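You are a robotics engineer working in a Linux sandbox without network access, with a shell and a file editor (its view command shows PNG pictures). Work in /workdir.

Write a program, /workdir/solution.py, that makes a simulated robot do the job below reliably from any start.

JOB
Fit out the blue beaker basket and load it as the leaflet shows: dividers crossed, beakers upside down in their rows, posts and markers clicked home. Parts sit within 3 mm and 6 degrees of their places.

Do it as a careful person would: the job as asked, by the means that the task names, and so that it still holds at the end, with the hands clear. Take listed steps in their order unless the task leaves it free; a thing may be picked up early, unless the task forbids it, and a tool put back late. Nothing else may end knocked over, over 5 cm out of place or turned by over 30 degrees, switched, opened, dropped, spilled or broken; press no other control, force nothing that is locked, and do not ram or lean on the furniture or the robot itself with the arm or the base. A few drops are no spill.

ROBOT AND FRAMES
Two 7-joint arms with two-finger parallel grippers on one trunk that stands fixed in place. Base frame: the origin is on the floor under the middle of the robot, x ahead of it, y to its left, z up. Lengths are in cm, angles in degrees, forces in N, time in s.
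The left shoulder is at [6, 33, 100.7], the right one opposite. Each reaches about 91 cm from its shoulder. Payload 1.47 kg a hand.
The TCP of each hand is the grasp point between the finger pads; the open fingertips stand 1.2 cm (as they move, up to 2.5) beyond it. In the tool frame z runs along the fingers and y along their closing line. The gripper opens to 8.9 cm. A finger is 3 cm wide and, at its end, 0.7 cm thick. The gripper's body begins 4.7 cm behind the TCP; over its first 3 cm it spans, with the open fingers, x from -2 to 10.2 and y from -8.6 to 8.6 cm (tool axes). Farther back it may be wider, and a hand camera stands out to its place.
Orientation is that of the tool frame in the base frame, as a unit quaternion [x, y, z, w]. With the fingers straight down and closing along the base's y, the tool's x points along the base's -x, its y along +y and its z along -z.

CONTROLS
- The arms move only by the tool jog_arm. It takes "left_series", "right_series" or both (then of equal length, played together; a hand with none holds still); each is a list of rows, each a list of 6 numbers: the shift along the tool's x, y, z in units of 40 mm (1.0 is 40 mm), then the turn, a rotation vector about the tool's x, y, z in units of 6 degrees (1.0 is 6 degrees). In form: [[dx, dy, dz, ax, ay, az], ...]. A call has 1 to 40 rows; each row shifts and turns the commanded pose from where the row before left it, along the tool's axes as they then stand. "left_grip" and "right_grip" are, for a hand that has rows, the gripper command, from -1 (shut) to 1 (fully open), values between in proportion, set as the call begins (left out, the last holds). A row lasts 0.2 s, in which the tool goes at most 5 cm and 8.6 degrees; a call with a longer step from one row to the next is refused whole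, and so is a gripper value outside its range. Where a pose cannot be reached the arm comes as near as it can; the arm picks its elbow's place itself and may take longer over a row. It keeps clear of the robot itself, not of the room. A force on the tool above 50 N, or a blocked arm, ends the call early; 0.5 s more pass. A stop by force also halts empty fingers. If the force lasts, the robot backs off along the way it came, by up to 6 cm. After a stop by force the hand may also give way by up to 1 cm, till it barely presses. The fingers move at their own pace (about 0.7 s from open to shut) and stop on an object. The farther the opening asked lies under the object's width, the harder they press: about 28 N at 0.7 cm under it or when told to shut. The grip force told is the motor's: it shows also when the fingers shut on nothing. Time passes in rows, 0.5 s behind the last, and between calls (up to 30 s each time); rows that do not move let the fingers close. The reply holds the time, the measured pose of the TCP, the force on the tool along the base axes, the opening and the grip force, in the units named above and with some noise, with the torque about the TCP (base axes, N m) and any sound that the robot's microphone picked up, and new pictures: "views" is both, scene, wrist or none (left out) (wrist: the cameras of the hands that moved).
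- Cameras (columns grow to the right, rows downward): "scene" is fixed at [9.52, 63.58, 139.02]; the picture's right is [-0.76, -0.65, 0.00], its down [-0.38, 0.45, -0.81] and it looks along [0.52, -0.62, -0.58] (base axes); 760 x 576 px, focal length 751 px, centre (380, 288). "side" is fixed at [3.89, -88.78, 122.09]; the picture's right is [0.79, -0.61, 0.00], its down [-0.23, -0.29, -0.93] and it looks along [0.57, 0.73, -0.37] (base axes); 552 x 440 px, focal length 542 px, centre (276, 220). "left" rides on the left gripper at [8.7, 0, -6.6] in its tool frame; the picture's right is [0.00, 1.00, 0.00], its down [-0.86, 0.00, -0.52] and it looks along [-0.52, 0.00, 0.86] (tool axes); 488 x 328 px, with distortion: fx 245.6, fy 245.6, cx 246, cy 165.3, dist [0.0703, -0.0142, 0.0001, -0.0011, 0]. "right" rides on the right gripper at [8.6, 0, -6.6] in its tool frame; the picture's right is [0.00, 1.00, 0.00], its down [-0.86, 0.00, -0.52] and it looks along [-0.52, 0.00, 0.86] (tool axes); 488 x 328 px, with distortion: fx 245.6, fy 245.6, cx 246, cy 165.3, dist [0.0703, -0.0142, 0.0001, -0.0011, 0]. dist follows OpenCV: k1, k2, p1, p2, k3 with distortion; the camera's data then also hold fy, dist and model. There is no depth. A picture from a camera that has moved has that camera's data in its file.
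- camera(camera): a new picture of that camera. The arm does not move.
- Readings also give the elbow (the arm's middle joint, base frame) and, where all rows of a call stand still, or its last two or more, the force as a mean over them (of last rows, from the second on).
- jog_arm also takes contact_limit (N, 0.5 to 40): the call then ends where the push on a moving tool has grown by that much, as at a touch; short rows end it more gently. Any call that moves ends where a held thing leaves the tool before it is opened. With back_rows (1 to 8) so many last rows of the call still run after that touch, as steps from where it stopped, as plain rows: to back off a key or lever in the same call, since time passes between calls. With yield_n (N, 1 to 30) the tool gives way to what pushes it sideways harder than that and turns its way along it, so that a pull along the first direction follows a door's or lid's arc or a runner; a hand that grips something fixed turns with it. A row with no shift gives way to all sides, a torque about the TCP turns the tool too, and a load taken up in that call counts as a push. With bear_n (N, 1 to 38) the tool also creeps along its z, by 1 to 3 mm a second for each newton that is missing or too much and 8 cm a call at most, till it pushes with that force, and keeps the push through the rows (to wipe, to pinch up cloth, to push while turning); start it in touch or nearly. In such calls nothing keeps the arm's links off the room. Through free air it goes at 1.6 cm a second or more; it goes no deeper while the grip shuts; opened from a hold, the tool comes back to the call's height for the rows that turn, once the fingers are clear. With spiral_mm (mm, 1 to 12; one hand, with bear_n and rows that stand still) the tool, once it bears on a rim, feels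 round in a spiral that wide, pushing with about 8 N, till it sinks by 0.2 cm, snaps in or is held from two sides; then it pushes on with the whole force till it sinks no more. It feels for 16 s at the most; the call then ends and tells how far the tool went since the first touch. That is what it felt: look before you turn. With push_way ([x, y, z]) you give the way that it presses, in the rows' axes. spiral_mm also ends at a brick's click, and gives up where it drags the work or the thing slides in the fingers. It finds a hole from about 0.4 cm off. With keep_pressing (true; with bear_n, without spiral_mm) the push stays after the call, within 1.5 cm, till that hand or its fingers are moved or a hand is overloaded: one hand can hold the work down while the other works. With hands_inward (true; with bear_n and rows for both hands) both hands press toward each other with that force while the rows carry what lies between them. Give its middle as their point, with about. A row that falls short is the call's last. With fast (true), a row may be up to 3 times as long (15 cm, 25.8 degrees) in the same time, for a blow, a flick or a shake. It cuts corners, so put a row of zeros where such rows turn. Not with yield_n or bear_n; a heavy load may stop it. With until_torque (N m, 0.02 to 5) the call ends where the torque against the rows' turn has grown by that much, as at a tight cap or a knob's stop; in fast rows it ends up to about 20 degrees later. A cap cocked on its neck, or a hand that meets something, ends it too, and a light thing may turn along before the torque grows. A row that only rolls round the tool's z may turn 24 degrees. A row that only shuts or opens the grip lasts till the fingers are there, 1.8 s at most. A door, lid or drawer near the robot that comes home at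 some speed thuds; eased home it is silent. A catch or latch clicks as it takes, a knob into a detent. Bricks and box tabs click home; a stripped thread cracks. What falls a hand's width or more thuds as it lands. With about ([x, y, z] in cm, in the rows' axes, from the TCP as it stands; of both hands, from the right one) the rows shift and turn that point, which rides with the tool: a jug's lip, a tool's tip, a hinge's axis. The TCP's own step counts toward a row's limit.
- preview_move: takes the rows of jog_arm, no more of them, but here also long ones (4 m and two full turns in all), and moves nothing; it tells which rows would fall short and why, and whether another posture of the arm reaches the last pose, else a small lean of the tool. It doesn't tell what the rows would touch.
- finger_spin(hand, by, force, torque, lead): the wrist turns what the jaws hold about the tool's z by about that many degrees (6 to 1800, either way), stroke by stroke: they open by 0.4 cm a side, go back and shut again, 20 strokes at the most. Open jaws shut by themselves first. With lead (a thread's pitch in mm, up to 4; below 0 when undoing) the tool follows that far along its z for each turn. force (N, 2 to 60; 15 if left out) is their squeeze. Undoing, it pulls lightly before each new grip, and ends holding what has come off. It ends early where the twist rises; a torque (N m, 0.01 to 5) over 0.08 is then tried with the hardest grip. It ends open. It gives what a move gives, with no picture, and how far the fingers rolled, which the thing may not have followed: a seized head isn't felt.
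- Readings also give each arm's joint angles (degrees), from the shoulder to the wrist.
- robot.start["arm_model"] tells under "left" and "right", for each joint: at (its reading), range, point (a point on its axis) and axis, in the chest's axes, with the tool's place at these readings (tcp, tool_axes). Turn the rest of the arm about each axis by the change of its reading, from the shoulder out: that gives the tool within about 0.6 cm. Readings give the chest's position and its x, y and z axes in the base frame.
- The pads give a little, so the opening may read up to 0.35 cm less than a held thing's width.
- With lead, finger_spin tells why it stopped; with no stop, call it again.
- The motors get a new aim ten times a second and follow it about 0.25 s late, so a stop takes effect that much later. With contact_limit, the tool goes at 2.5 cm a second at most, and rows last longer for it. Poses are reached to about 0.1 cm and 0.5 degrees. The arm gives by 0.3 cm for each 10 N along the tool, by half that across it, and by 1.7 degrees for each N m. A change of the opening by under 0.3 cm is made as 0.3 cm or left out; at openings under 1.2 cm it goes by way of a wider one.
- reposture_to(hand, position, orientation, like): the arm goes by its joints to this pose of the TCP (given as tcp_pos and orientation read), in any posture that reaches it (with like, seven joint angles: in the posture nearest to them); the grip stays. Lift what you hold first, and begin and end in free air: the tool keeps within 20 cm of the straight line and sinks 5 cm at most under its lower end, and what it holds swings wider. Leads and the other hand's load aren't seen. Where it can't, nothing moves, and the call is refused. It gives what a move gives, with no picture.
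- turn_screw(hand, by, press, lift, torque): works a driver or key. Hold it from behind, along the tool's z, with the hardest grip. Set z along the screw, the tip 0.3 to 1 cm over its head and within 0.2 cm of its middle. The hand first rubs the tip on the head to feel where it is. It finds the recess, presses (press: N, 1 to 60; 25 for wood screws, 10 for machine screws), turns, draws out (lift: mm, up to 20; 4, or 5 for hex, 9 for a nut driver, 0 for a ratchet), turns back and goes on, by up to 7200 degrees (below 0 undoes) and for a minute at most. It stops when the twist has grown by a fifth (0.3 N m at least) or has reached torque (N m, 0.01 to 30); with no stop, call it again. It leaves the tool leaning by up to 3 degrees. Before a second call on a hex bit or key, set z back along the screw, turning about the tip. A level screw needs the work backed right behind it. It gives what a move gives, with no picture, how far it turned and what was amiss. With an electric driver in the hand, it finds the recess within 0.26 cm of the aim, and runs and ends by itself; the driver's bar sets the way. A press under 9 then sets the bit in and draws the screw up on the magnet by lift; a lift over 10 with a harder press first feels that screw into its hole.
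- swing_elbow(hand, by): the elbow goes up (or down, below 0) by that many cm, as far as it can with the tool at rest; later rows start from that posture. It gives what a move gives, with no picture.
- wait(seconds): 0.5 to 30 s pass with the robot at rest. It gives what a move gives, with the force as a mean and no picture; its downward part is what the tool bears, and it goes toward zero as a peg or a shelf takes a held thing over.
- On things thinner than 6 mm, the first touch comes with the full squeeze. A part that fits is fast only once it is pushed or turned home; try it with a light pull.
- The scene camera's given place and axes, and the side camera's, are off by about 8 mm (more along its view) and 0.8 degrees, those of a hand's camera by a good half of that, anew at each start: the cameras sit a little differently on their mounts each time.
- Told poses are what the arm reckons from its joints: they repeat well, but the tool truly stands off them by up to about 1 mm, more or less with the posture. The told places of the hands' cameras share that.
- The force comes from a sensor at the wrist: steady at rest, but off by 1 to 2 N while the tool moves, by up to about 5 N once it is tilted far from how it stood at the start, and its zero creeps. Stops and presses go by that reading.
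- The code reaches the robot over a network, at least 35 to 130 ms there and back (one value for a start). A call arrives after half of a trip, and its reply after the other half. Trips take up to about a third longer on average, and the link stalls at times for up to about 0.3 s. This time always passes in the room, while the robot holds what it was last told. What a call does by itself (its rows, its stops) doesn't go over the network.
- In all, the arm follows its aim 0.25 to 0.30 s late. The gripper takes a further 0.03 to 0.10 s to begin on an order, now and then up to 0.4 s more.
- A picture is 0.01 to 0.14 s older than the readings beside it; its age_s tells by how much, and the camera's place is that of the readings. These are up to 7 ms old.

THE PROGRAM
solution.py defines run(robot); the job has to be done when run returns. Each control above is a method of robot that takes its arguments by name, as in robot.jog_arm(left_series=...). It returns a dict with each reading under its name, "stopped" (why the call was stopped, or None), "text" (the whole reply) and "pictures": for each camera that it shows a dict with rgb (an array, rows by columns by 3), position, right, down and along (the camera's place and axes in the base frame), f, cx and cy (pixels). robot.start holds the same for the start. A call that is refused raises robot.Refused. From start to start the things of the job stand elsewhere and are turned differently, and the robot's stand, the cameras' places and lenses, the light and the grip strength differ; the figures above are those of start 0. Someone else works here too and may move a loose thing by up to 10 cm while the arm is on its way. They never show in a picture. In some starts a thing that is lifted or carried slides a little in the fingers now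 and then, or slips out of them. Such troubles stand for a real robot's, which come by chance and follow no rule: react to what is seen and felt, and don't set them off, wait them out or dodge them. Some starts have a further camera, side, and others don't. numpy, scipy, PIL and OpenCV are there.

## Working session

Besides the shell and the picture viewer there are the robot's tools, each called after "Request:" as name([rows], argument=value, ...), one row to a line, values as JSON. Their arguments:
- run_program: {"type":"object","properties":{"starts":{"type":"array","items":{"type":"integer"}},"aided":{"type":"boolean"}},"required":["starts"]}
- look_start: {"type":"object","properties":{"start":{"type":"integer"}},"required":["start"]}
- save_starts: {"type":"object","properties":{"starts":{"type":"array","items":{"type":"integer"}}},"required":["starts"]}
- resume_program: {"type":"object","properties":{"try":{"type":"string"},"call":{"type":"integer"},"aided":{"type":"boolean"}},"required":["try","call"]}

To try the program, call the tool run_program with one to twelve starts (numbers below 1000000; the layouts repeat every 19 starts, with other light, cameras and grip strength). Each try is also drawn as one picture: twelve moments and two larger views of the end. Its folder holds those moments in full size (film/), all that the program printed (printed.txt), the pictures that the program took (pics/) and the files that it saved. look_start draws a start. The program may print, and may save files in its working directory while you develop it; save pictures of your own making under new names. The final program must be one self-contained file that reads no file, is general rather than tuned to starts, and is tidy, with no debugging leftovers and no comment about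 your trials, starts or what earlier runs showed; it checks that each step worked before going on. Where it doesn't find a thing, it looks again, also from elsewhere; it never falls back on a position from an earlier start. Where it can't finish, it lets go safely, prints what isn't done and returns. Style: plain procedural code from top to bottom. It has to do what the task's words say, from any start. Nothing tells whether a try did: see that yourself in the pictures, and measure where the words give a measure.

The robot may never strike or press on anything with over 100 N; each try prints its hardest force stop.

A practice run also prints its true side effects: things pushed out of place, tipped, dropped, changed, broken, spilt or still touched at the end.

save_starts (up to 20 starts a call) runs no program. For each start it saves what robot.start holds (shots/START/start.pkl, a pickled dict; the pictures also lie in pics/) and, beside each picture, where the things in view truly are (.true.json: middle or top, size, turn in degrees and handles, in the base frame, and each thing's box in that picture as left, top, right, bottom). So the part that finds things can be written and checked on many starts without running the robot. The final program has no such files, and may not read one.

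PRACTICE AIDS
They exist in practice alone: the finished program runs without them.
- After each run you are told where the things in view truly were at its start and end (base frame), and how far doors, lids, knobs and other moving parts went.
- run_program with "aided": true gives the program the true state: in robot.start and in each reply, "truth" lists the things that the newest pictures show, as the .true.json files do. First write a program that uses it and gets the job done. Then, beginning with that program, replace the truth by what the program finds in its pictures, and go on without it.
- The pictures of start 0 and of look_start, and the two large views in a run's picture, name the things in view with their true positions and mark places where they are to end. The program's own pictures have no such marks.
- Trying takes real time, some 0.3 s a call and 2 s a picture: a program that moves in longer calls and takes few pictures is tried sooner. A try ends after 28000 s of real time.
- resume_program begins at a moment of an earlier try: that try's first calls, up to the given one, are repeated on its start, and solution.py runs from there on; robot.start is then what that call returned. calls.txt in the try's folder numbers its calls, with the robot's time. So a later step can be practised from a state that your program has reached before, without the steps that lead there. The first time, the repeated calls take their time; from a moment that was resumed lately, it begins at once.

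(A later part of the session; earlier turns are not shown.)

View /workdir/v/a.png

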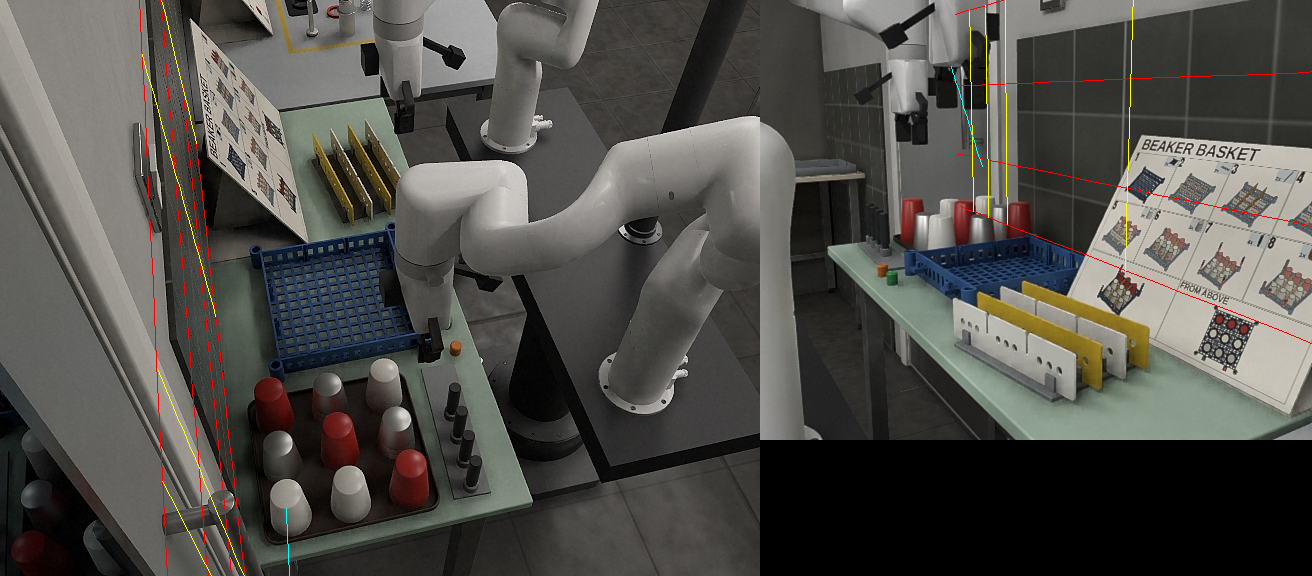

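```bash
cd /workdir; wc -l src/*.py; cat src/a_head.py
```

```text
   306 src/a_head.py
   219 src/b_move.py
   253 src/c_see.py
   276 src/d_find.py
   260 src/e_plan.py
   217 src/f_look.py
   431 src/g_work.py
  1962 total
"""Fit out the blue beaker basket and load it as its leaflet shows.

Every thing is modelled as a few convex solids. The same solids serve to find a thing (their outline is
fitted to the edges in the hand cameras' pictures) and to keep the hands clear of it. Lengths are in cm,
angles in degrees, and a pose is a 4 x 4 matrix in the robot's base frame.
"""
import functools
import itertools

import cv2
import numpy as np
from scipy.optimize import least_squares
from scipy.spatial import ConvexHull
from scipy.spatial.transform import Rotation

HANDS = ("left", "right")
BEAKERS = ("red beaker", "white beaker", "steel beaker")
DIVIDERS = ("white divider", "yellow divider")
MARKERS = ("orange marker", "green marker")
PARTS = BEAKERS + ("post",) + DIVIDERS[::-1] + MARKERS

# The basket's frame: origin on the table under the middle of the floor grid, studs toward -x.
FLOOR, WALL_TOP, WALL_IN, WALL_OUT = 0.5, 4.52, 12.13, 12.49
GROOVE, CELL, SOCKET, POST_FOOT = 4.0, 8.05, 13.15, 2.0
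STUD_X, STUD_Y, TAB_TOP, STUD_TOP = -13.95, 7.0, 3.0, 4.07

HEIGHT = {"red beaker": 9.5, "white beaker": 8.5, "steel beaker": 7.6, "white divider": 5.4,
          "yellow divider": 5.4, "post": 9.0, "orange marker": 2.2, "green marker": 2.2}
TALLEST = 11.5
GRID_BARS = 24
TABLE_DEPTH, TABLE_LENGTH = 44.0, 102.0

# The arm: from the TCP to the wrist's cross link, that link, and from there to the shoulder when stretched.
HAND_LENGTH, WRIST_LINK, STRETCH = 24.7, 7.6, 64.8
FULL_OPEN = 8.9
MOST_TRIES = 8


# ---------------------------------------------------------------- poses

def shift(x=0.0, y=0.0, z=0.0):
    pose = np.eye(4)
    pose[:3, 3] = x, y, z
    return pose


def turn(axis, degrees):
    pose = np.eye(4)
    pose[:3, :3] = Rotation.from_euler(axis, degrees, degrees=True).as_matrix()
    return pose


def nudge(steps):
    """The pose for a shift and a rotation vector, given as six numbers; or many such poses."""
    flat = np.array(steps, float).reshape(-1, 6)
    poses = np.tile(np.eye(4), (len(flat), 1, 1))
    poses[:, :3, :3] = Rotation.from_rotvec(flat[:, 3:], degrees=True).as_matrix()
    poses[:, :3, 3] = flat[:, :3]
    return poses.reshape(np.shape(steps)[:-1] + (4, 4))


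def as_step(pose):
    return np.r_[pose[:3, 3], Rotation.from_matrix(pose[:3, :3]).as_rotvec(degrees=True)]


def inverse(pose):
    return np.linalg.inv(pose)


def apply(pose, points):
    return np.asarray(points) @ pose[:3, :3].T + pose[:3, 3]


def apply_each(poses, points):
    poses = np.asarray(poses)
    return points @ poses[:, :3, :3].transpose(0, 2, 1) + poses[:, None, :3, 3]


def raised(pose, by):
    return shift(z=by) @ pose


def unit(vectors):
    return vectors / (np.linalg.norm(vectors, axis=-1, keepdims=True) + 1e-12)


def heading(pose):
    """The turn of a pose about the vertical, told by its y axis."""
    return np.degrees(np.arctan2(-pose[0, 1], pose[1, 1]))


def lean(pose):
    return np.degrees(np.arccos(np.clip(pose[2, 2], -1, 1)))


def apart(first, second):
    """The angle between some directions and others."""
    return np.degrees(np.arccos(np.clip(np.sum(first * second, -1), -1, 1)))


def pointing(yaw, pitch):
    """Fingers down, closing along y; pitched so that the tips lead and the camera trails; then yawed."""
    return turn("z", yaw) @ turn("y", 180 - pitch)


# ---------------------------------------------------------------- shapes

def solid(corners, spacing=0.4):
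    """A convex solid: its face planes, and samples along its edges with the normals of the two faces."""
    corners = np.asarray(corners, float)
    hull = ConvexHull(corners)
    samples = []
    for face, (triangle, neighbours) in enumerate(zip(hull.simplices, hull.neighbors)):
        for k, other in enumerate(neighbours):
            first, second = hull.equations[face, :3], hull.equations[other, :3]
            if other > face and first @ second < 0.99999:
                a, b = corners[np.delete(triangle, k)]
                length = np.linalg.norm(b - a)
                count = max(1, round(np.linalg.norm((b - a) / spacing)))
                samples += [(a + (i + 0.5) / count * (b - a), (b - a) / length, first, second) for i in range(count)]
    return {"planes": np.unique(hull.equations.round(5), axis=0), "edges": np.array(samples),
            "triangles": corners[hull.simplices], "low": corners.min(0), "high": corners.max(0)}


def box(xs, ys, zs, spacing=0.4):
    return solid(list(itertools.product(xs, ys, zs)), spacing)


def revolved(profile, x=0.0, y=0.0, sides=40, spacing=0.3):
    angles = np.arange(sides) * 2 * np.pi / sides
    return solid([(x + r * np.cos(a), y + r * np.sin(a), z) for r, z in profile for a in angles], spacing)


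def basket_shape():
    parts = []
    for bar in np.arange(-11, 12, 2):
        across, along = (bar - 0.3, bar + 0.3), (-12, 12)
        parts += [box(across, along, (0.08, FLOOR), 2 / 3), box(along, across, (0.08, FLOOR), 2 / 3)]
    for side in (-1, 1):
        across, along = (side * WALL_IN, side * WALL_OUT), (-WALL_OUT, WALL_OUT)
        parts += [box(across, along, (0.1, WALL_TOP)), box(along, across, (0.1, WALL_TOP)),
                  box((-14.97, -WALL_OUT), (side * STUD_Y - 1.1, side * STUD_Y + 1.1), (2.35, TAB_TOP), 0.3),
                  revolved([(0.35, TAB_TOP), (0.35, STUD_TOP)], STUD_X, side * STUD_Y, 8)]
        parts += [revolved([(1.2, 0.1), (1.2, WALL_TOP)], side * SOCKET, y, 24)
                  for y in (-SOCKET, SOCKET)]
    return parts


def divider_shape(slots_up):
    outline = [(12.03, 0), (12.03, 5.0), (11.63, 5.4)]
    return [solid([(side * x, y, z if slots_up else 5.4 - z) for x, z in outline
                   for side in (-1, 1) for y in (-0.15, 0.15)], np.array([0.6, 1.0, 0.15]))]


def prism(section, ys, spacing):
    return solid([(x, y, z) for x, z in section for y in ys], spacing)


# The table's origin is its front left corner, the leaflet's the lower left corner of its page. That of the rack,
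# the tray and the holder lies amid the feet of the parts that wait on them.
LEAFLET_PAGE = [prism(((0, 0), (15.2, 26.2), (15.3, 26.2), (0.1, 0)), (0, -42.4), 1.0)]
SHAPES = {
    "basket": basket_shape(),
    "white divider": divider_shape(True),
    "yellow divider": divider_shape(False),
    "post": [revolved([(0.93, 2.5), (0.93, 8.9), (0.84, 9.0)], sides=24, spacing=0.2),
             revolved([(0.5, 0), (0.67, 0.2), (0.67, 2.5)], sides=24, spacing=0.2)],
    "table": [box((0, TABLE_DEPTH), (-TABLE_LENGTH, 0), (-2.0, 0), 1.5)],
    "wall": [box((TABLE_DEPTH, 99), (-200, 100), (-99, 36), 99), box((TABLE_DEPTH - 2, 99), (-200, 100), (36, 99), 99)],
    "leaflet": [prism(((0, 0), (15.2, 26.2), (16.0, 26.2), (0.8, 0)), (0, -42.4), 1.0),
                prism(((16.5, 0), (15.2, 26.2), (18.5, 26.2), (18.5, 0)), (0, -42.4), 1.0)],
    "rack": [box((-7.5, 7.5), (-10, 10), (-0.6, -0.1))]
    + [box((x - 0.55, x + 0.55), (y - 0.6, y + 0.6), (0, 2.0)) for x in (-6, -2, 2, 6) for y in (-8.5, 8.5)],
    "tray": [box((-13.3, 13.3), (-12.3, 12.3), (-0.4, -0.1))]
    + [box((12.9 * side, 13.4 * side), (-12.3, 12.3), (-0.4, 0.8)) for side in (-1, 1)]
    + [box((-13.3, 13.3), (11.9 * side, 12.4 * side), (-0.4, 0.8)) for side in (-1, 1)],
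    "holder": [box((-3, 3), (-15.3, 8.7), (-0.6, -0.1))]
    + [revolved([(1.1, 0), (1.1, 1.8)], 0, y, 12) for y in (-6.3, -2.1, 2.1, 6.3)],
}
for name in BEAKERS:
    SHAPES[name] = [revolved([(3.12, 0), (2.305, HEIGHT[name] - 0.15), (2.18, HEIGHT[name])])]
for name in MARKERS:
    SHAPES[name] = [revolved([(0.93, 0), (0.99, 0.08), (0.99, 2.02), (0.83, 2.2)], sides=24, spacing=0.15)]


def new_thing(kind, pose, shape=None):
    return {"kind": kind, "pose": pose, "shape": shape or SHAPES[kind]}


def without(things, *skip):
    return [thing for thing in things if not any(thing is skipped for skipped in skip)]


def family(kind):
    return kind.split()[-1]


def middle(thing):
    """The middle of a thing, in its own frame."""
    return (np.min([part["low"] for part in thing["shape"]], 0) + np.max([part["high"] for part in thing["shape"]], 0)) / 2


def position(thing):
    return apply(thing["pose"], middle(thing))


def upside_down(kind):
    return shift(z=HEIGHT[kind]) @ turn("x", 180)


def fingertips(width):
    """How far the fingertips stand beyond the TCP: the fingers swing forward as they close."""
    return 1.2 + np.sqrt(5.5 ** 2 - (width / 2 - 0.9) ** 2) - 4.2


@functools.cache
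def finger_shape(width):
    tip, pad = fingertips(width), width / 2
    parts = []
    for side in (-1, 1):
        blade = [(1.25, 0, 0), (1.25, 0.7, 0), (1.5, 0, 0.3), (1.5, 0.7, 0.3), (1.5, 0, 4.0), (1.5, 1.1, 4.0)]
        knuckle = [(1.5, 0.2, 4.0), (1.5, 1.6, 3.9), (1.2, 3.1, 5.5), (1.2, 3.2, 6.7), (1.5, 0.5, 5.5)]
        link = [(0.8, 3.2, 5.6), (0.8, 4.15, 7.6), (0.8, 4.0, 9.5), (0.8, 0.8, 7.0)]
        parts += [solid([(k * x, side * (pad + y), tip - z) for x, y, z in corners for k in (-1, 1)])
                  for corners in (blade, knuckle, link)]
    return parts


def palm_shape():
    """The gripper's body, the box on its back, the camera with its bracket, and the wrist."""
    body = [(k * x, side * y, z) for x, y, z in ((2.0, 3.5, -4.7), (3.4, 5.3, -9.0), (3.8, 4.2, -15.0))
            for k in (-1, 1) for side in (-1, 1)]
    mount = shift(8.7, 0, -6.6) @ turn("y", -31)
    camera = apply(mount, list(itertools.product((-1.5, 1.5), (-1.6, 1.6), (-2.2, 0.9))))
    bracket = [(x, y, z + k) for x, z in ((3.0, -11.5), (9.0, -7.8)) for y in (-0.6, 0.6) for k in (-0.6, 0.6)]
    return [solid(body), box((-6.3, -3.0), (-2.2, 2.2), (-12.5, -7.0)), solid(camera), solid(bracket),
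            revolved([(4.6, -15.0), (4.6, -30.0)], sides=12)]


def body_points(thing, count):
    """Some points just under a thing's surface, in its own frame."""
    triangles = np.concatenate([part["triangles"] for part in thing["shape"]])
    chance = np.random.default_rng(0)
    area = np.linalg.norm(np.cross(triangles[:, 1] - triangles[:, 0], triangles[:, 2] - triangles[:, 0]), axis=1)
    chosen = triangles[chance.choice(len(area), count, p=area / area.sum())]
    points = np.einsum("nk,nkj->nj", chance.dirichlet((1, 1, 1), count), chosen)
    return middle(thing) + 0.85 * (points - middle(thing))


def skin(parts, spacing=0.9):
    """Points spread over the surface of some solids, their corners and edges included."""
    points = []
    for a, b, c in np.concatenate([part["triangles"] for part in parts]):
        n = int(np.ceil(max(np.linalg.norm(a - b), np.linalg.norm(b - c), np.linalg.norm(c - a)) / spacing))
        points += [(i * a + j * b + (n - i - j) * c) / n for i in range(n + 1) for j in range(n + 1 - i)]
    points = np.r_[np.concatenate([part["triangles"].reshape(-1, 3) for part in parts]), points]
    return points[np.unique(np.round(points / (0.7 * spacing)), axis=0, return_index=True)[1]]


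PALM = palm_shape()
PALM_SKIN = np.r_[skin(PALM[:4], 1.1), skin(PALM[4:], 2.0)]


@functools.cache
def hand_skin(width):
    return np.r_[skin(finger_shape(width), 0.7), PALM_SKIN]


@functools.cache
def part_skin(kind):
    return skin(SHAPES[kind], 0.6)


def hand_at(pose, width):
    return new_thing("hand", pose, finger_shape(round(width, 1)) + PALM)


def gaps(points, things, far=2.5):
    """For each point, how far it is from the nearest of the things (at most `far`; below 0 inside one)."""
    flat = points.reshape(-1, 3)
    gap = np.full(len(flat), far)
    bounds = flat.min(0, initial=np.inf) - far, flat.max(0, initial=-np.inf) + far
    for thing in things:
        lows, highs = (np.array([part[end] for part in thing["shape"]]) for end in ("low", "high"))
        centre = apply(thing["pose"], (lows.min(0) + highs.max(0)) / 2)
        half = np.abs(thing["pose"][:3, :3]) @ (highs.max(0) - lows.min(0)) / 2
        if (centre + half < bounds[0]).any() or (centre - half > bounds[1]).any():
            continue
        near = np.flatnonzero(flat[:, 2] < centre[2] + half[2] + far)
        for axis in (0, 1):
            near = near[np.abs(flat[near, axis] - centre[axis]) < half[axis] + far]
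        local = (flat[near] - thing["pose"][:3, 3]) @ thing["pose"][:3, :3]
        reached = (lows - far < local.max(0, initial=-np.inf)).all(1) & (highs + far > local.min(0, initial=np.inf)).all(1)
        for part in itertools.compress(thing["shape"], reached):
            close = np.flatnonzero(local[:, 2] < part["high"][2] + far)
            close = close[((local[close] > part["low"] - far) & (local[close] < part["high"] + far)).all(1)]
            if len(close):
                distance = (local[close] @ part["planes"][:, :3].T + part["planes"][:, 3]).max(1)
                gap[near[close]] = np.minimum(gap[near[close]], distance)
    return gap.reshape(points.shape[:-1])


def clearances(poses, points, things, far=2.5):
    """For each pose of a body given by its points, its gap to the things."""
    return gaps(apply_each(poses, points), things, far).min(1)
```

```bash
cd /workdir; cat src/b_move.py
```

```text
# ---------------------------------------------------------------- moving the arms

def note(job, reply):
    """Keep a reply's readings and whatever was heard, and let held things follow the hands."""
    job["readings"].update(reply)
    job["heard"] += " " + str(reply.get("heard", ""))
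    for hand, thing in job["held"].items():
        if thing is not None:
            thing["pose"] = tool(job, hand) @ thing["in hand"]
    return reply


def tool(job, hand):
    pose = shift(*job["readings"][hand + "_tcp_pos"])
    pose[:3, :3] = Rotation.from_quat(job["readings"][hand + "_orientation"]).as_matrix()
    return pose


def opening(job, hand):
    return job["readings"][hand + "_width"]


def force(job, hand):
    return np.array(job["readings"][hand + "_ft_force"])


def rows_through(start, poses, step, angle):
    """Rows for jog_arm that lead straight from pose to pose."""
    rows = []
    for goal in poses:
        way = as_step(inverse(start) @ goal)
        count = max(1, int(np.ceil(max(np.linalg.norm(way[:3]) / step, np.linalg.norm(way[3:]) / angle))))
        for k in range(count):
            along = Rotation.from_rotvec(-way[3:] * k / count, degrees=True).apply(way[:3] / count)
            rows.append(np.r_[along / 4, way[3:] / count / 6].tolist())
        start = goal
    return rows


def jog(job, hand, rows, **options):
    return note(job, job["robot"].jog_arm(**{hand + "_series": rows}, **options))


def glide(job, hand, poses, step=3.0, **options):
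    """Lead the tool through some poses. Tells why it stopped short, or None."""
    rows = rows_through(job["aim"][hand], poses, step, 7.0)
    stopped = None
    while rows and not stopped:
        reply = jog(job, hand, rows[:40], **options)
        stopped = reply["stopped"] or ("fell short" if "short" in reply["text"] else None)
        rows = rows[40:]
    job["aim"][hand] = poses[-1]
    miss = as_step(inverse(poses[-1]) @ tool(job, hand))
    off_aim = np.linalg.norm(miss[:3]) > 0.3 or np.linalg.norm(miss[3:]) > 1.2
    if stopped or (off_aim and np.linalg.norm(force(job, hand)) < 4):
        job["aim"][hand] = tool(job, hand)
    return stopped


def set_fingers(job, hand, width):
    jog(job, hand, [[0.0] * 6], **{hand + "_grip": float(np.clip(2 * width / FULL_OPEN - 1, -1, 1))})
    return opening(job, hand)


def in_reach(job, hand, poses):
    """Whether the arm, from its present posture, can follow a path."""
    rows = rows_through(job["aim"][hand], poses, 60.0, 60.0)
    try:
        return "fall short" not in job["robot"].preview_move(**{hand + "_series": rows})["text"]
    except job["robot"].Refused:
        return False


def arm_strain(job, hand, poses):
    """For each pose: how much the arm could still stretch, how far it is from being folded up, the wrist's
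    bearing from the shoulder, and the hand's roll from the stop where its camera faces the shoulder."""
    poses = np.asarray(poses)
    axis = poses[:, :3, 2]
    arm = poses[:, :3, 3] - HAND_LENGTH * axis - job["shoulder"][hand]
    along = (arm * axis).sum(1)
    across = np.linalg.norm(arm - along[:, None] * axis, axis=1)
    span = np.hypot(across - WRIST_LINK, along)
    bearing = np.degrees(np.arctan2(arm[:, 1], arm[:, 0]))
    roll = (np.degrees(np.arctan2(-poses[:, 0, 1], poses[:, 1, 1])) - bearing) % 360
    return STRETCH - span, np.minimum(span - 15, np.hypot(arm[:, 0], arm[:, 1]) - 14), bearing, roll


def arm_cost(job, hand, poses):
    """A penalty for poses near the limits of the arm; infinite beyond them."""
    stretch, fold, _, roll = arm_strain(job, hand, poses)
    to_stop = np.minimum(roll, 360 - roll)
    cost = (0.15 * np.maximum(3 - stretch, 0) ** 2 + 0.02 * np.maximum(8 - fold, 0) ** 2
            + 0.004 * np.maximum(25 - to_stop, 0) ** 2)
    return np.where((stretch < 0.3) | (fold < 0) | (to_stop < 7), np.inf, cost)


def present_roll(job, hand):
    wrist = job["readings"][hand + "_joint angles"][6]
    guess = 180 + wrist if hand == "left" else 180 - wrist
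    roll = arm_strain(job, hand, [job["aim"][hand]])[3][0]
    return roll + 360 * round((guess - roll) / 360)


def keep_over_table(job, hand, path):
    """Draw a path in from the table's front edge, so that what the hand carries would stay on it if it fell."""
    thing, inward = job["held"][hand], job["table"]["pose"][:3, 0]
    insets = (apply_each(path @ thing["in hand"], middle(thing)[None])[:, 0] - job["table"]["pose"][:3, 3]) @ inward
    path[1:-1, :3, 3] += np.outer(np.maximum(min(3.6 + HEIGHT[thing["kind"]] / 2, insets[[0, -1]].max() + 3) - insets, 0), inward)[1:-1]


def routes(job, hand, start, goal, points, things, floor):
    """Ways up, across and down that keep the hand's points clear of the things, the lowest above `floor` and the
    straightest first. The hand rolls the way round that its wrist allows. Each is told by its poses across."""
    _, _, bearing, roll = arm_strain(job, hand, [start, goal])
    spin = roll[1] - present_roll(job, hand) + bearing[1] - bearing[0]
    tilts = [turn("z", -heading(pose)) @ shift(*-pose[:3, 3]) @ pose for pose in (start, goal)]
    tilt = as_step(inverse(tilts[0]) @ tilts[1])
    distance = np.linalg.norm(goal[:2, 3] - start[:2, 3])
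    count = int(max(distance / 16, abs(spin) / 50, np.linalg.norm(tilt) / 50)) + 1
    shares = np.linspace(0, 1, 9)
    timings = {0: shares, 2: 1 - (1 - shares) ** 2, 2.1: shares ** 2}
    bow = np.minimum(1, 4 * np.minimum(shares, 1 - shares))
    carrying = job["held"][hand] is not None
    choices = itertools.product(np.arange(0, 24, 1.0), (0, 5, -5, 10, 18), timings)
    for rise, back, timing in sorted(choices, key=lambda o: o[0] + (1.0 if carrying else 0.5) * abs(o[1]) + o[2]):
        ends = np.array([start[:3, 3], goal[:3, 3]])
        ends[:, 2] = np.maximum(ends[:, 2], floor + rise)
        across = nudge(np.outer(timings[timing], (0, 0, 0, 0, 0, spin))) @ turn("z", heading(start)) @ tilts[0]
        across = across @ nudge(np.outer(timings[timing], tilt))
        across[:, :3, 3] = ends[0] + shares[:, None] * (ends[1] - ends[0]) - np.outer(bow, (back, 0, 0))
        if carrying and distance > 5:
            keep_over_table(job, hand, across)
        legs = np.array([as_step(step) for step in inverse(across[:-1]) @ across[1:]])
        path = np.r_[(across[:-1, None] @ nudge(legs[:, None] * np.arange(count)[:, None] / count)).reshape(-1, 4, 4), across[-1:]]
        stretch, fold = arm_strain(job, hand, path)[:2]
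        if min(stretch.min(), fold.min()) < min(0, stretch[0], fold[0]) or clearances(path, points[::12], things).min() < 0.2:
            continue
        room, along = clearances(path, points, things), np.linspace(0, 4, len(path))
        wanted = np.minimum(1.3, np.minimum(room[0] + along, room[-1] + along[::-1]) - 0.05)
        higher = clearances(raised(path[[0, -1]], 1.5), points, things)
        if (room >= wanted).all() and (room[[0, -1]] > np.clip(higher - 0.6, 0.2, 1.2)).all():
            plain = not back and not timing and distance < 5 and abs(spin) < 25 and np.linalg.norm(tilt) < 25
            yield list(across[::8 if plain else 1])


def load_points(job, hand):
    """The hand's points, with those of what it holds."""
    points = hand_skin(round(opening(job, hand), 1))
    thing = job["held"][hand]
    if thing is not None:
        points = np.r_[points, apply(thing["in hand"], part_skin(thing["kind"]))]
    return points


def obstacles(job, hand):
    """What a hand has to keep clear of."""
    return without(job["things"], job["held"][hand]) + [hand_at(tool(job, other(hand)), opening(job, other(hand)))]


def travel(job, hand, goal):
    """Take the hand to a pose by a clear way: above everything if it is empty, and low if it carries something.
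    Tells what went wrong, or None."""
    start, points = job["aim"][hand], load_points(job, hand)
    floors = [min(start[2, 3], goal[2, 3])]
    if job["held"][hand] is None:
        hanging = max(pose[2, 3] - apply(pose, points)[:, 2].min() for pose in (start, goal))
        floors.insert(0, max(floors[0], job["level"] + TALLEST + hanging))
    for floor in floors:
        for across in itertools.islice(routes(job, hand, start, goal, points, obstacles(job, hand), floor), 0, 9, 3):
            if in_reach(job, hand, across + [goal]):
                legs = [leg for leg, before in zip((across[:1], across[1:], [goal]), (start, across[0], across[-1]))
                        if not np.allclose(leg[-1], before, atol=0.01)]
                return next(filter(None, (glide(job, hand, leg) for leg in legs)), None)
    return "no clear way within reach"


def park_pose(job, hand, roll):
    side = 1 if hand == "left" else -1
    place = job["shoulder"][hand] + (27, 14 * side, 4)
    return shift(*place) @ pointing(np.degrees(np.arctan2(14 * side, 27)) + roll, 0)


def park(job, hand, roll=None):
    """Draw an empty hand back to its own side. If its arm has strayed from its plain posture, elbow up,
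    or is to have another roll, put that right."""
    present = float(np.clip(present_roll(job, hand), 35, 325))
    goal = park_pose(job, hand, present)
    stuck = np.linalg.norm(goal[:3, 3] - tool(job, hand)[:3, 3]) > 3 and travel(job, hand, goal)
    if not stuck and (roll or abs(job["readings"][hand + "_joint angles"][2]) > 40):
        roll = roll or present
        goal = park_pose(job, hand, roll)
        like = [-27, -35, 0, 135, 0, 80, roll - 180 if hand == "left" else 180 - roll]
        try:
            note(job, job["robot"].reposture_to(hand=hand, position=goal[:3, 3].tolist(), like=like,
                                                orientation=Rotation.from_matrix(goal[:3, :3]).as_quat().tolist()))
            job["aim"][hand] = tool(job, hand)
        except job["robot"].Refused:
            pass


def other(hand):
    return HANDS[1 - HANDS.index(hand)]


def go_and_face(job, hand, point, distance, yaw, pitch=0.0):
    """Aim the hand's camera at a point from about that direction. Tells whether it got there."""
    poses, costs = [], []
    for d_yaw, d_pitch, scale in itertools.product(range(-60, 61, 15), range(-20, 31, 10), (1.0, 0.85, 1.2)):
        pose = pointing(yaw + d_yaw, pitch + d_pitch)
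        camera = pose @ job["mount"][hand]
        sight = camera[:3, 2] - 0.08 * camera[:3, 1]
        poses.append(shift(*(np.asarray(point) - scale * distance * sight - camera[:3, 3])) @ pose)
        costs.append((d_yaw / 30) ** 2 + (d_pitch / 15) ** 2 + 4 * abs(scale - 1))
    costs = costs + arm_cost(job, hand, poses)
    order = [k for k in np.argsort(costs) if np.isfinite(costs[k])]
    points = load_points(job, hand)
    clear = (k for k in order if clearances([poses[k]], points, obstacles(job, hand))[0] > 2.0)
    return any(travel(job, hand, poses[k]) is None for k in itertools.islice(clear, 6))
```

```bash
cd /workdir; cat src/c_see.py
```

```text
# ---------------------------------------------------------------- pictures

# Pictures are balanced so that the table has this colour. A kind's colours are a box in the space of
# log(red / green), log(blue / green) and log(brightness).
TABLE_RGB = (150.0, 170.0, 155.0)
COLOURS = {
    "basket": ((-1.0, 0.25, 3.0), (-0.2, 0.9, 5.2)),
    "red beaker": ((0.42, -0.25, 3.3), (2.0, 0.15, 5.2)),
    "white beaker": ((-0.06, -0.12, 4.8), (0.12, 0.03, 6.0)),
    "steel beaker": ((-0.2, -0.12, 3.7), (0.3, 0.25, 5.5)),
    "white divider": ((-0.05, -0.45, 4.25), (0.14, 0.03, 6.0)),
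    "yellow divider": ((0.07, -2.2, 3.8), (0.24, -0.55, 5.4)),
    "post": ((-0.1, -0.1, 3.0), (0.08, 0.1, 4.3)),
    "orange marker": ((0.33, -1.2, 3.8), (0.75, -0.33, 5.3)),
    "green marker": ((-1.3, -0.8, 3.6), (-0.38, -0.26, 5.1)),
    "table": ((-0.22, -0.16, 4.3), (-0.09, -0.03, 5.6)),
    "fingers": ((-0.15, -0.15, 2.3), (0.15, 0.15, 4.1)),
    "leaflet": ((-0.05, -0.2, 4.8), (0.15, 0.02, 6.0)),
    "rack": ((-0.07, -0.03, 4.4), (0.0, 0.03, 5.3)),
    "holder": ((-0.07, -0.03, 4.4), (0.0, 0.03, 5.3)),
    "tray": ((0.1, -0.18, 3.4), (0.2, -0.08, 4.5)),
}
FINEST = 13.0
SCENERY = ("table", "wall", "blanket")


def told_pose(shot):
    pose = shift(*shot["position"])
    pose[:3, :3] = Rotation.from_matrix(np.array([shot["right"], shot["down"], shot["along"]]).T).as_matrix()
    return pose


def new_picture(job, camera, shot):
    picture = {"camera": camera, "raw": cv2.GaussianBlur(shot["rgb"].astype(np.float32), (0, 0), 0.6),
               "focal": np.array([shot["f"], shot.get("fy", shot["f"])]), "centre": np.array([shot["cx"], shot["cy"]]),
               "dist": shot.get("dist", np.zeros(5)), "pose": told_pose(shot), "own": []}
    if camera in HANDS:
        picture["tool"] = tool(job, camera)
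        picture["own"] = [new_thing("fingers", picture["tool"], finger_shape(round(opening(job, camera), 1)))]
    develop(job, picture)
    return picture


def develop(job, picture):
    """Apply what is known of a picture's camera: its colour balance and its place on the hand."""
    picture["rgb"] = picture["raw"] * np.float32(job["balance"].get(picture["camera"], 1.0))
    if "tool" in picture:
        picture["pose"] = picture["tool"] @ job["mount"][picture["camera"]]


def snap(job, camera):
    reply = note(job, job["robot"].camera(camera=camera))
    return new_picture(job, camera, reply["pictures"][camera])


def flatten(points):
    """Points in a camera's frame, projected onto the plane at distance 1."""
    return points[..., :2] / np.where(points[..., 2:] > 1, points[..., 2:], 1e-3)


def colours(picture, flat, image="rgb"):
    """The colours at some projected points; NaN outside the picture."""
    k1, k2, p1, p2, k3 = picture["dist"]
    x, y = np.clip(flat.reshape(-1, 2), -1.3, 1.3).T
    r = x * x + y * y
    swell = 1 + r * (k1 + r * (k2 + r * k3))
    bent = np.c_[x * swell + 2 * p1 * x * y + p2 * (r + 2 * x * x), y * swell + p1 * (r + 2 * y * y) + 2 * p2 * x * y]
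    pixels = np.zeros((len(x) // 1000 + 1, 1000, 2), np.float32)
    pixels.reshape(-1, 2)[:len(x)] = bent * picture["focal"] + picture["centre"]
    found = cv2.remap(picture[image], pixels, None, cv2.INTER_LINEAR, borderValue=(np.nan,) * 3)
    return found.reshape(-1, 3)[:len(x)].reshape(flat.shape[:-1] + (3,))


def colours_at(picture, points, image="rgb"):
    return colours(picture, flatten(apply(inverse(picture["pose"]), points)), image)


def tint(rgb):
    red, green, blue = np.moveaxis(np.log(rgb + 10), -1, 0)
    return np.stack([red - green, blue - green, np.log(rgb.mean(-1) + 10)], -1)


def likeness(kind, rgb):
    """From 0 to 1, how well some colours suit a kind of thing."""
    low, high = COLOURS[kind]
    tints = tint(rgb)
    excess = np.maximum(np.maximum(low - tints, tints - high), 0) / (0.07, 0.07, 0.2)
    return np.nan_to_num(1 / (1 + (excess ** 2).sum(-1)))


def contrast(first, second):
    """From 0 to 1, how clearly two colours differ; a change of hue counts for more than a shadow."""
    step = (((tint(first) - tint(second)) * (2.0, 2.0, 1.0)) ** 2).sum(-1)
    return np.nan_to_num(step / (step + 0.04))


def hidden(points, picture, things, owners=None):
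    """Which points are covered by the camera's own fingers or by things. A solid doesn't cover what it owns."""
    covered = np.zeros(len(points), bool)
    eye = picture["pose"][:3, 3]
    for thing in things + picture["own"]:
        if thing["kind"] in SCENERY:
            continue
        margin = 0.15 if any(thing is own for own in picture["own"]) else 0.08
        to_local = inverse(thing["pose"])
        local, local_eye = apply(to_local, points), apply(to_local, eye)
        sight = unit(local - local_eye)
        for part in thing["shape"]:
            to_centre = (part["low"] + part["high"]) / 2 - local_eye
            radius = np.linalg.norm(part["high"] - part["low"]) / 2 + margin
            near = ~covered & (to_centre @ to_centre - (sight @ to_centre) ** 2 < radius ** 2)
            near = np.flatnonzero(near if owners is None else near & (owners != id(part)))
            if len(near):
                at_point = local[near] @ part["planes"][:, :3].T + part["planes"][:, 3] - margin
                at_eye = part["planes"][:, :3] @ local_eye + part["planes"][:, 3] - margin
                crossing = at_point / (at_point - at_eye + 1e-12)
                enters = np.where(at_point > 0, np.where(at_eye > 0, np.inf, crossing), 0).max(1)
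                leaves = np.where((at_point <= 0) & (at_eye > 0), crossing, 1).min(1)
                covered[near] = enters < leaves
    return covered


def silhouettes(edges, eyes):
    """Which edge samples lie on a solid's outline from which eye, and the outward normal there."""
    point, _, first, second = np.moveaxis(edges, 1, 0)
    facing_first = eyes @ first.T - (point * first).sum(1)
    facing_second = eyes @ second.T - (point * second).sum(1)
    eye, sample = np.nonzero(facing_first * facing_second < 0)
    outward = (np.abs(facing_second[eye, sample, None]) * first[sample]
               + np.abs(facing_first[eye, sample, None]) * second[sample])
    return eye, sample, unit(outward)


def outline(thing, picture, things):
    """The visible samples of a thing's outline: points, tangents and outward normals, in the base frame."""
    edges = np.concatenate([part["edges"] for part in thing["shape"]])
    owners = np.concatenate([np.full(len(part["edges"]), id(part)) for part in thing["shape"]])
    _, sample, outward = silhouettes(edges, apply(inverse(thing["pose"]), picture["pose"][:3, 3])[None])
    points = apply(thing["pose"], edges[sample, 0])
    seen = np.isfinite(colours_at(picture, points)[:, 0])
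    seen[seen] = ~hidden(points[seen], picture, without(things, thing))
    seen[seen] = ~hidden(points[seen], {**picture, "own": []}, [thing], owners[sample][seen])
    axes = thing["pose"][:3, :3].T
    return points[seen], edges[sample[seen], 1] @ axes, outward[seen] @ axes


def measure(thing, picture, things, reach):
    """Find the edge near each sample of a thing's outline. Gives the samples' points, their outward normals scaled
    to pixels per cm, how many pixels outward the edge lies, and how good an edge it is. Near things are read
    in coarser pixels, FINEST to a cm."""
    points, tangents, outward = outline(thing, picture, things)
    local = apply(inverse(picture["pose"]), points)
    flat, focal = flatten(local), np.minimum(picture["focal"][0], FINEST * local[:, 2])
    normal = (outward @ picture["pose"][:3, :3])[:, :2]
    scale = focal / (local[:, 2] * np.linalg.norm(normal, axis=1))
    along = flatten(local + 0.1 * tangents @ picture["pose"][:3, :3]) - flat
    steps = np.arange(-reach - 2, reach + 2.1, 0.5)
    line = flat[:, None] + (unit(normal) / focal[:, None])[:, None] * steps[:, None]
    profile = np.mean([colours(picture, line + k * along[:, None]) for k in (-1, 0, 1)], 0)
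    slope = np.nan_to_num(np.linalg.norm(profile[:, 4:] - profile[:, :-4], axis=2))
    before, peak, after = slope[:, 1:-3], slope[:, 2:-2], slope[:, 3:-1]
    inner, outer = profile[:, :-8], profile[:, 8:]
    good = (peak > before) * (peak >= after) * likeness(thing["kind"], inner) * contrast(inner, outer) * peak / (peak + 5)
    offsets = steps[4:-4] + 0.25 * (after - before) / np.maximum(2 * peak - before - after, 1e-6)
    best = np.arange(len(points)), (good / (1 + (steps[4:-4] / reach) ** 2 * 3)).argmax(1)
    return points, outward * scale[:, None], np.clip(offsets[best], -reach, reach), good[best]


def solve(rows, offsets, weights, spread, drift, width):
    """A robust least-squares step for some parameters, each held to its first value by its spread."""
    free = spread > 0
    rows, stiffness = rows[:, free], 1 / spread[free] ** 2
    step = np.zeros(free.sum())
    for _ in range(6):
        trust = weights / (1 + ((offsets - rows @ step) / width) ** 2) ** 2
        step = np.linalg.solve((rows.T * trust) @ rows + np.diag(stiffness),
                               (rows.T * trust) @ offsets - stiffness * drift[free])
    whole = np.zeros(len(spread))
    whole[free] = step
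    return whole


def leverage(frame, points, normals):
    """How the outline's offsets change with a shift and a turn (in degrees) along a frame's axes."""
    normals = normals @ frame[:3, :3]
    return np.c_[normals, np.radians(np.cross(apply(inverse(frame), points), normals))]


def fit(thing, pictures, things, spread, reaches=(5, 3, 2, 2), frame=None):
    """Move a thing until its outline lies on the pictures' edges. `spread` tells how far it may be expected to shift
    and turn along the axes of `frame` (the base's axes at its middle, if left out). Gives the quality of the match."""
    frame = shift(*apply(thing["pose"], middle(thing))) if frame is None else frame
    first, drift = thing["pose"], np.zeros(6)
    for reach in reaches:
        points, normals, offsets, good = map(np.concatenate, zip(*[measure(thing, p, things, reach) for p in pictures]))
        drift += solve(leverage(frame, points, normals), offsets, good, np.array(spread, float), drift, 0.45 * reach)
        thing["pose"] = frame @ nudge(drift) @ inverse(frame) @ first
    return quality(thing, pictures, things)


def quality(thing, pictures, things):
    """The share of a thing's visible outline that lies on a good edge."""
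    _, _, offsets, good = map(np.concatenate, zip(*[measure(thing, p, things, 2) for p in pictures]))
    return float((np.minimum(good / 0.5, 1) / (1 + (offsets / 1.2) ** 4)).sum() / (len(good) + 8))


def evidence(thing, poses, pictures, things, probe):
    """For each of many poses, how well the pictures show the thing there: its colour `probe` cm inside
    the outline, and another colour as far outside."""
    edges = np.concatenate([part["edges"] for part in thing["shape"]])
    edges = edges[np.random.default_rng(0).permutation(len(edges))[:300]]
    total, views = np.zeros(len(poses)), np.zeros(len(poses))
    centres = poses[:, :3, :3] @ middle(thing) + poses[:, :3, 3]
    for picture in pictures:
        seen = np.isfinite(colours_at(picture, centres)[:, 0])
        seen[seen] = ~hidden(centres[seen], picture, things)
        seen = np.flatnonzero(seen)
        for chunk in np.array_split(seen, len(seen) // 3000 + 1) if len(seen) else ():
            local = inverse(picture["pose"]) @ poses[chunk]
            eye, sample, outward = silhouettes(edges, -np.einsum("nij,ni->nj", local[:, :3, :3], local[:, :3, 3]))
            sparse = sample < len(edges) * 40 * len(chunk) / len(sample)
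            eye, sample, outward = eye[sparse], sample[sparse], outward[sparse]
            inner, outer = (colours(picture, flatten(np.einsum("nij,nj->ni", local[eye, :3, :3], edges[sample, 0] + k * outward)
                                                     + local[eye, :3, 3])) for k in (-probe, probe))
            value = likeness(thing["kind"], inner) * contrast(inner, outer)
            shown = np.bincount(eye, np.isfinite(inner[:, 0]), len(chunk)) / np.maximum(np.bincount(eye, None, len(chunk)), 1)
            total[chunk] += np.bincount(eye, value, len(chunk)) / np.maximum(np.bincount(eye, None, len(chunk)), 1)
            views[chunk] += shown
    return total / (views + 0.5)


def around(pose, half, step, turns=(0,), rises=(0,)):
    """Poses on a level grid about a pose, each turned about the vertical and raised in several ways."""
    line = np.arange(-round(half / step), round(half / step) + 1) * step
    shifts = np.array(list(itertools.product(line, line, rises)))
    poses = np.tile([turn("z", angle) @ pose for angle in turns], (len(shifts), 1, 1, 1))
    poses[:, :, :3, 3] = (pose[:3, 3] + shifts)[:, None]
    return poses.reshape(-1, 4, 4)


def peaks(poses, scores, apart, count):
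    """The best few of some poses, no two of them closer than `apart`."""
    scores, found = scores.copy(), []
    while len(found) < count and len(scores) and scores.max() > 0:
        found.append(poses[scores.argmax()])
        scores[np.linalg.norm(poses[:, :3, 3] - found[-1][:3, 3], axis=1) < apart] = 0
    return found


def best_pose(thing, poses, pictures, things, probe):
    return poses[evidence(thing, poses, pictures, things, probe).argmax()]
```

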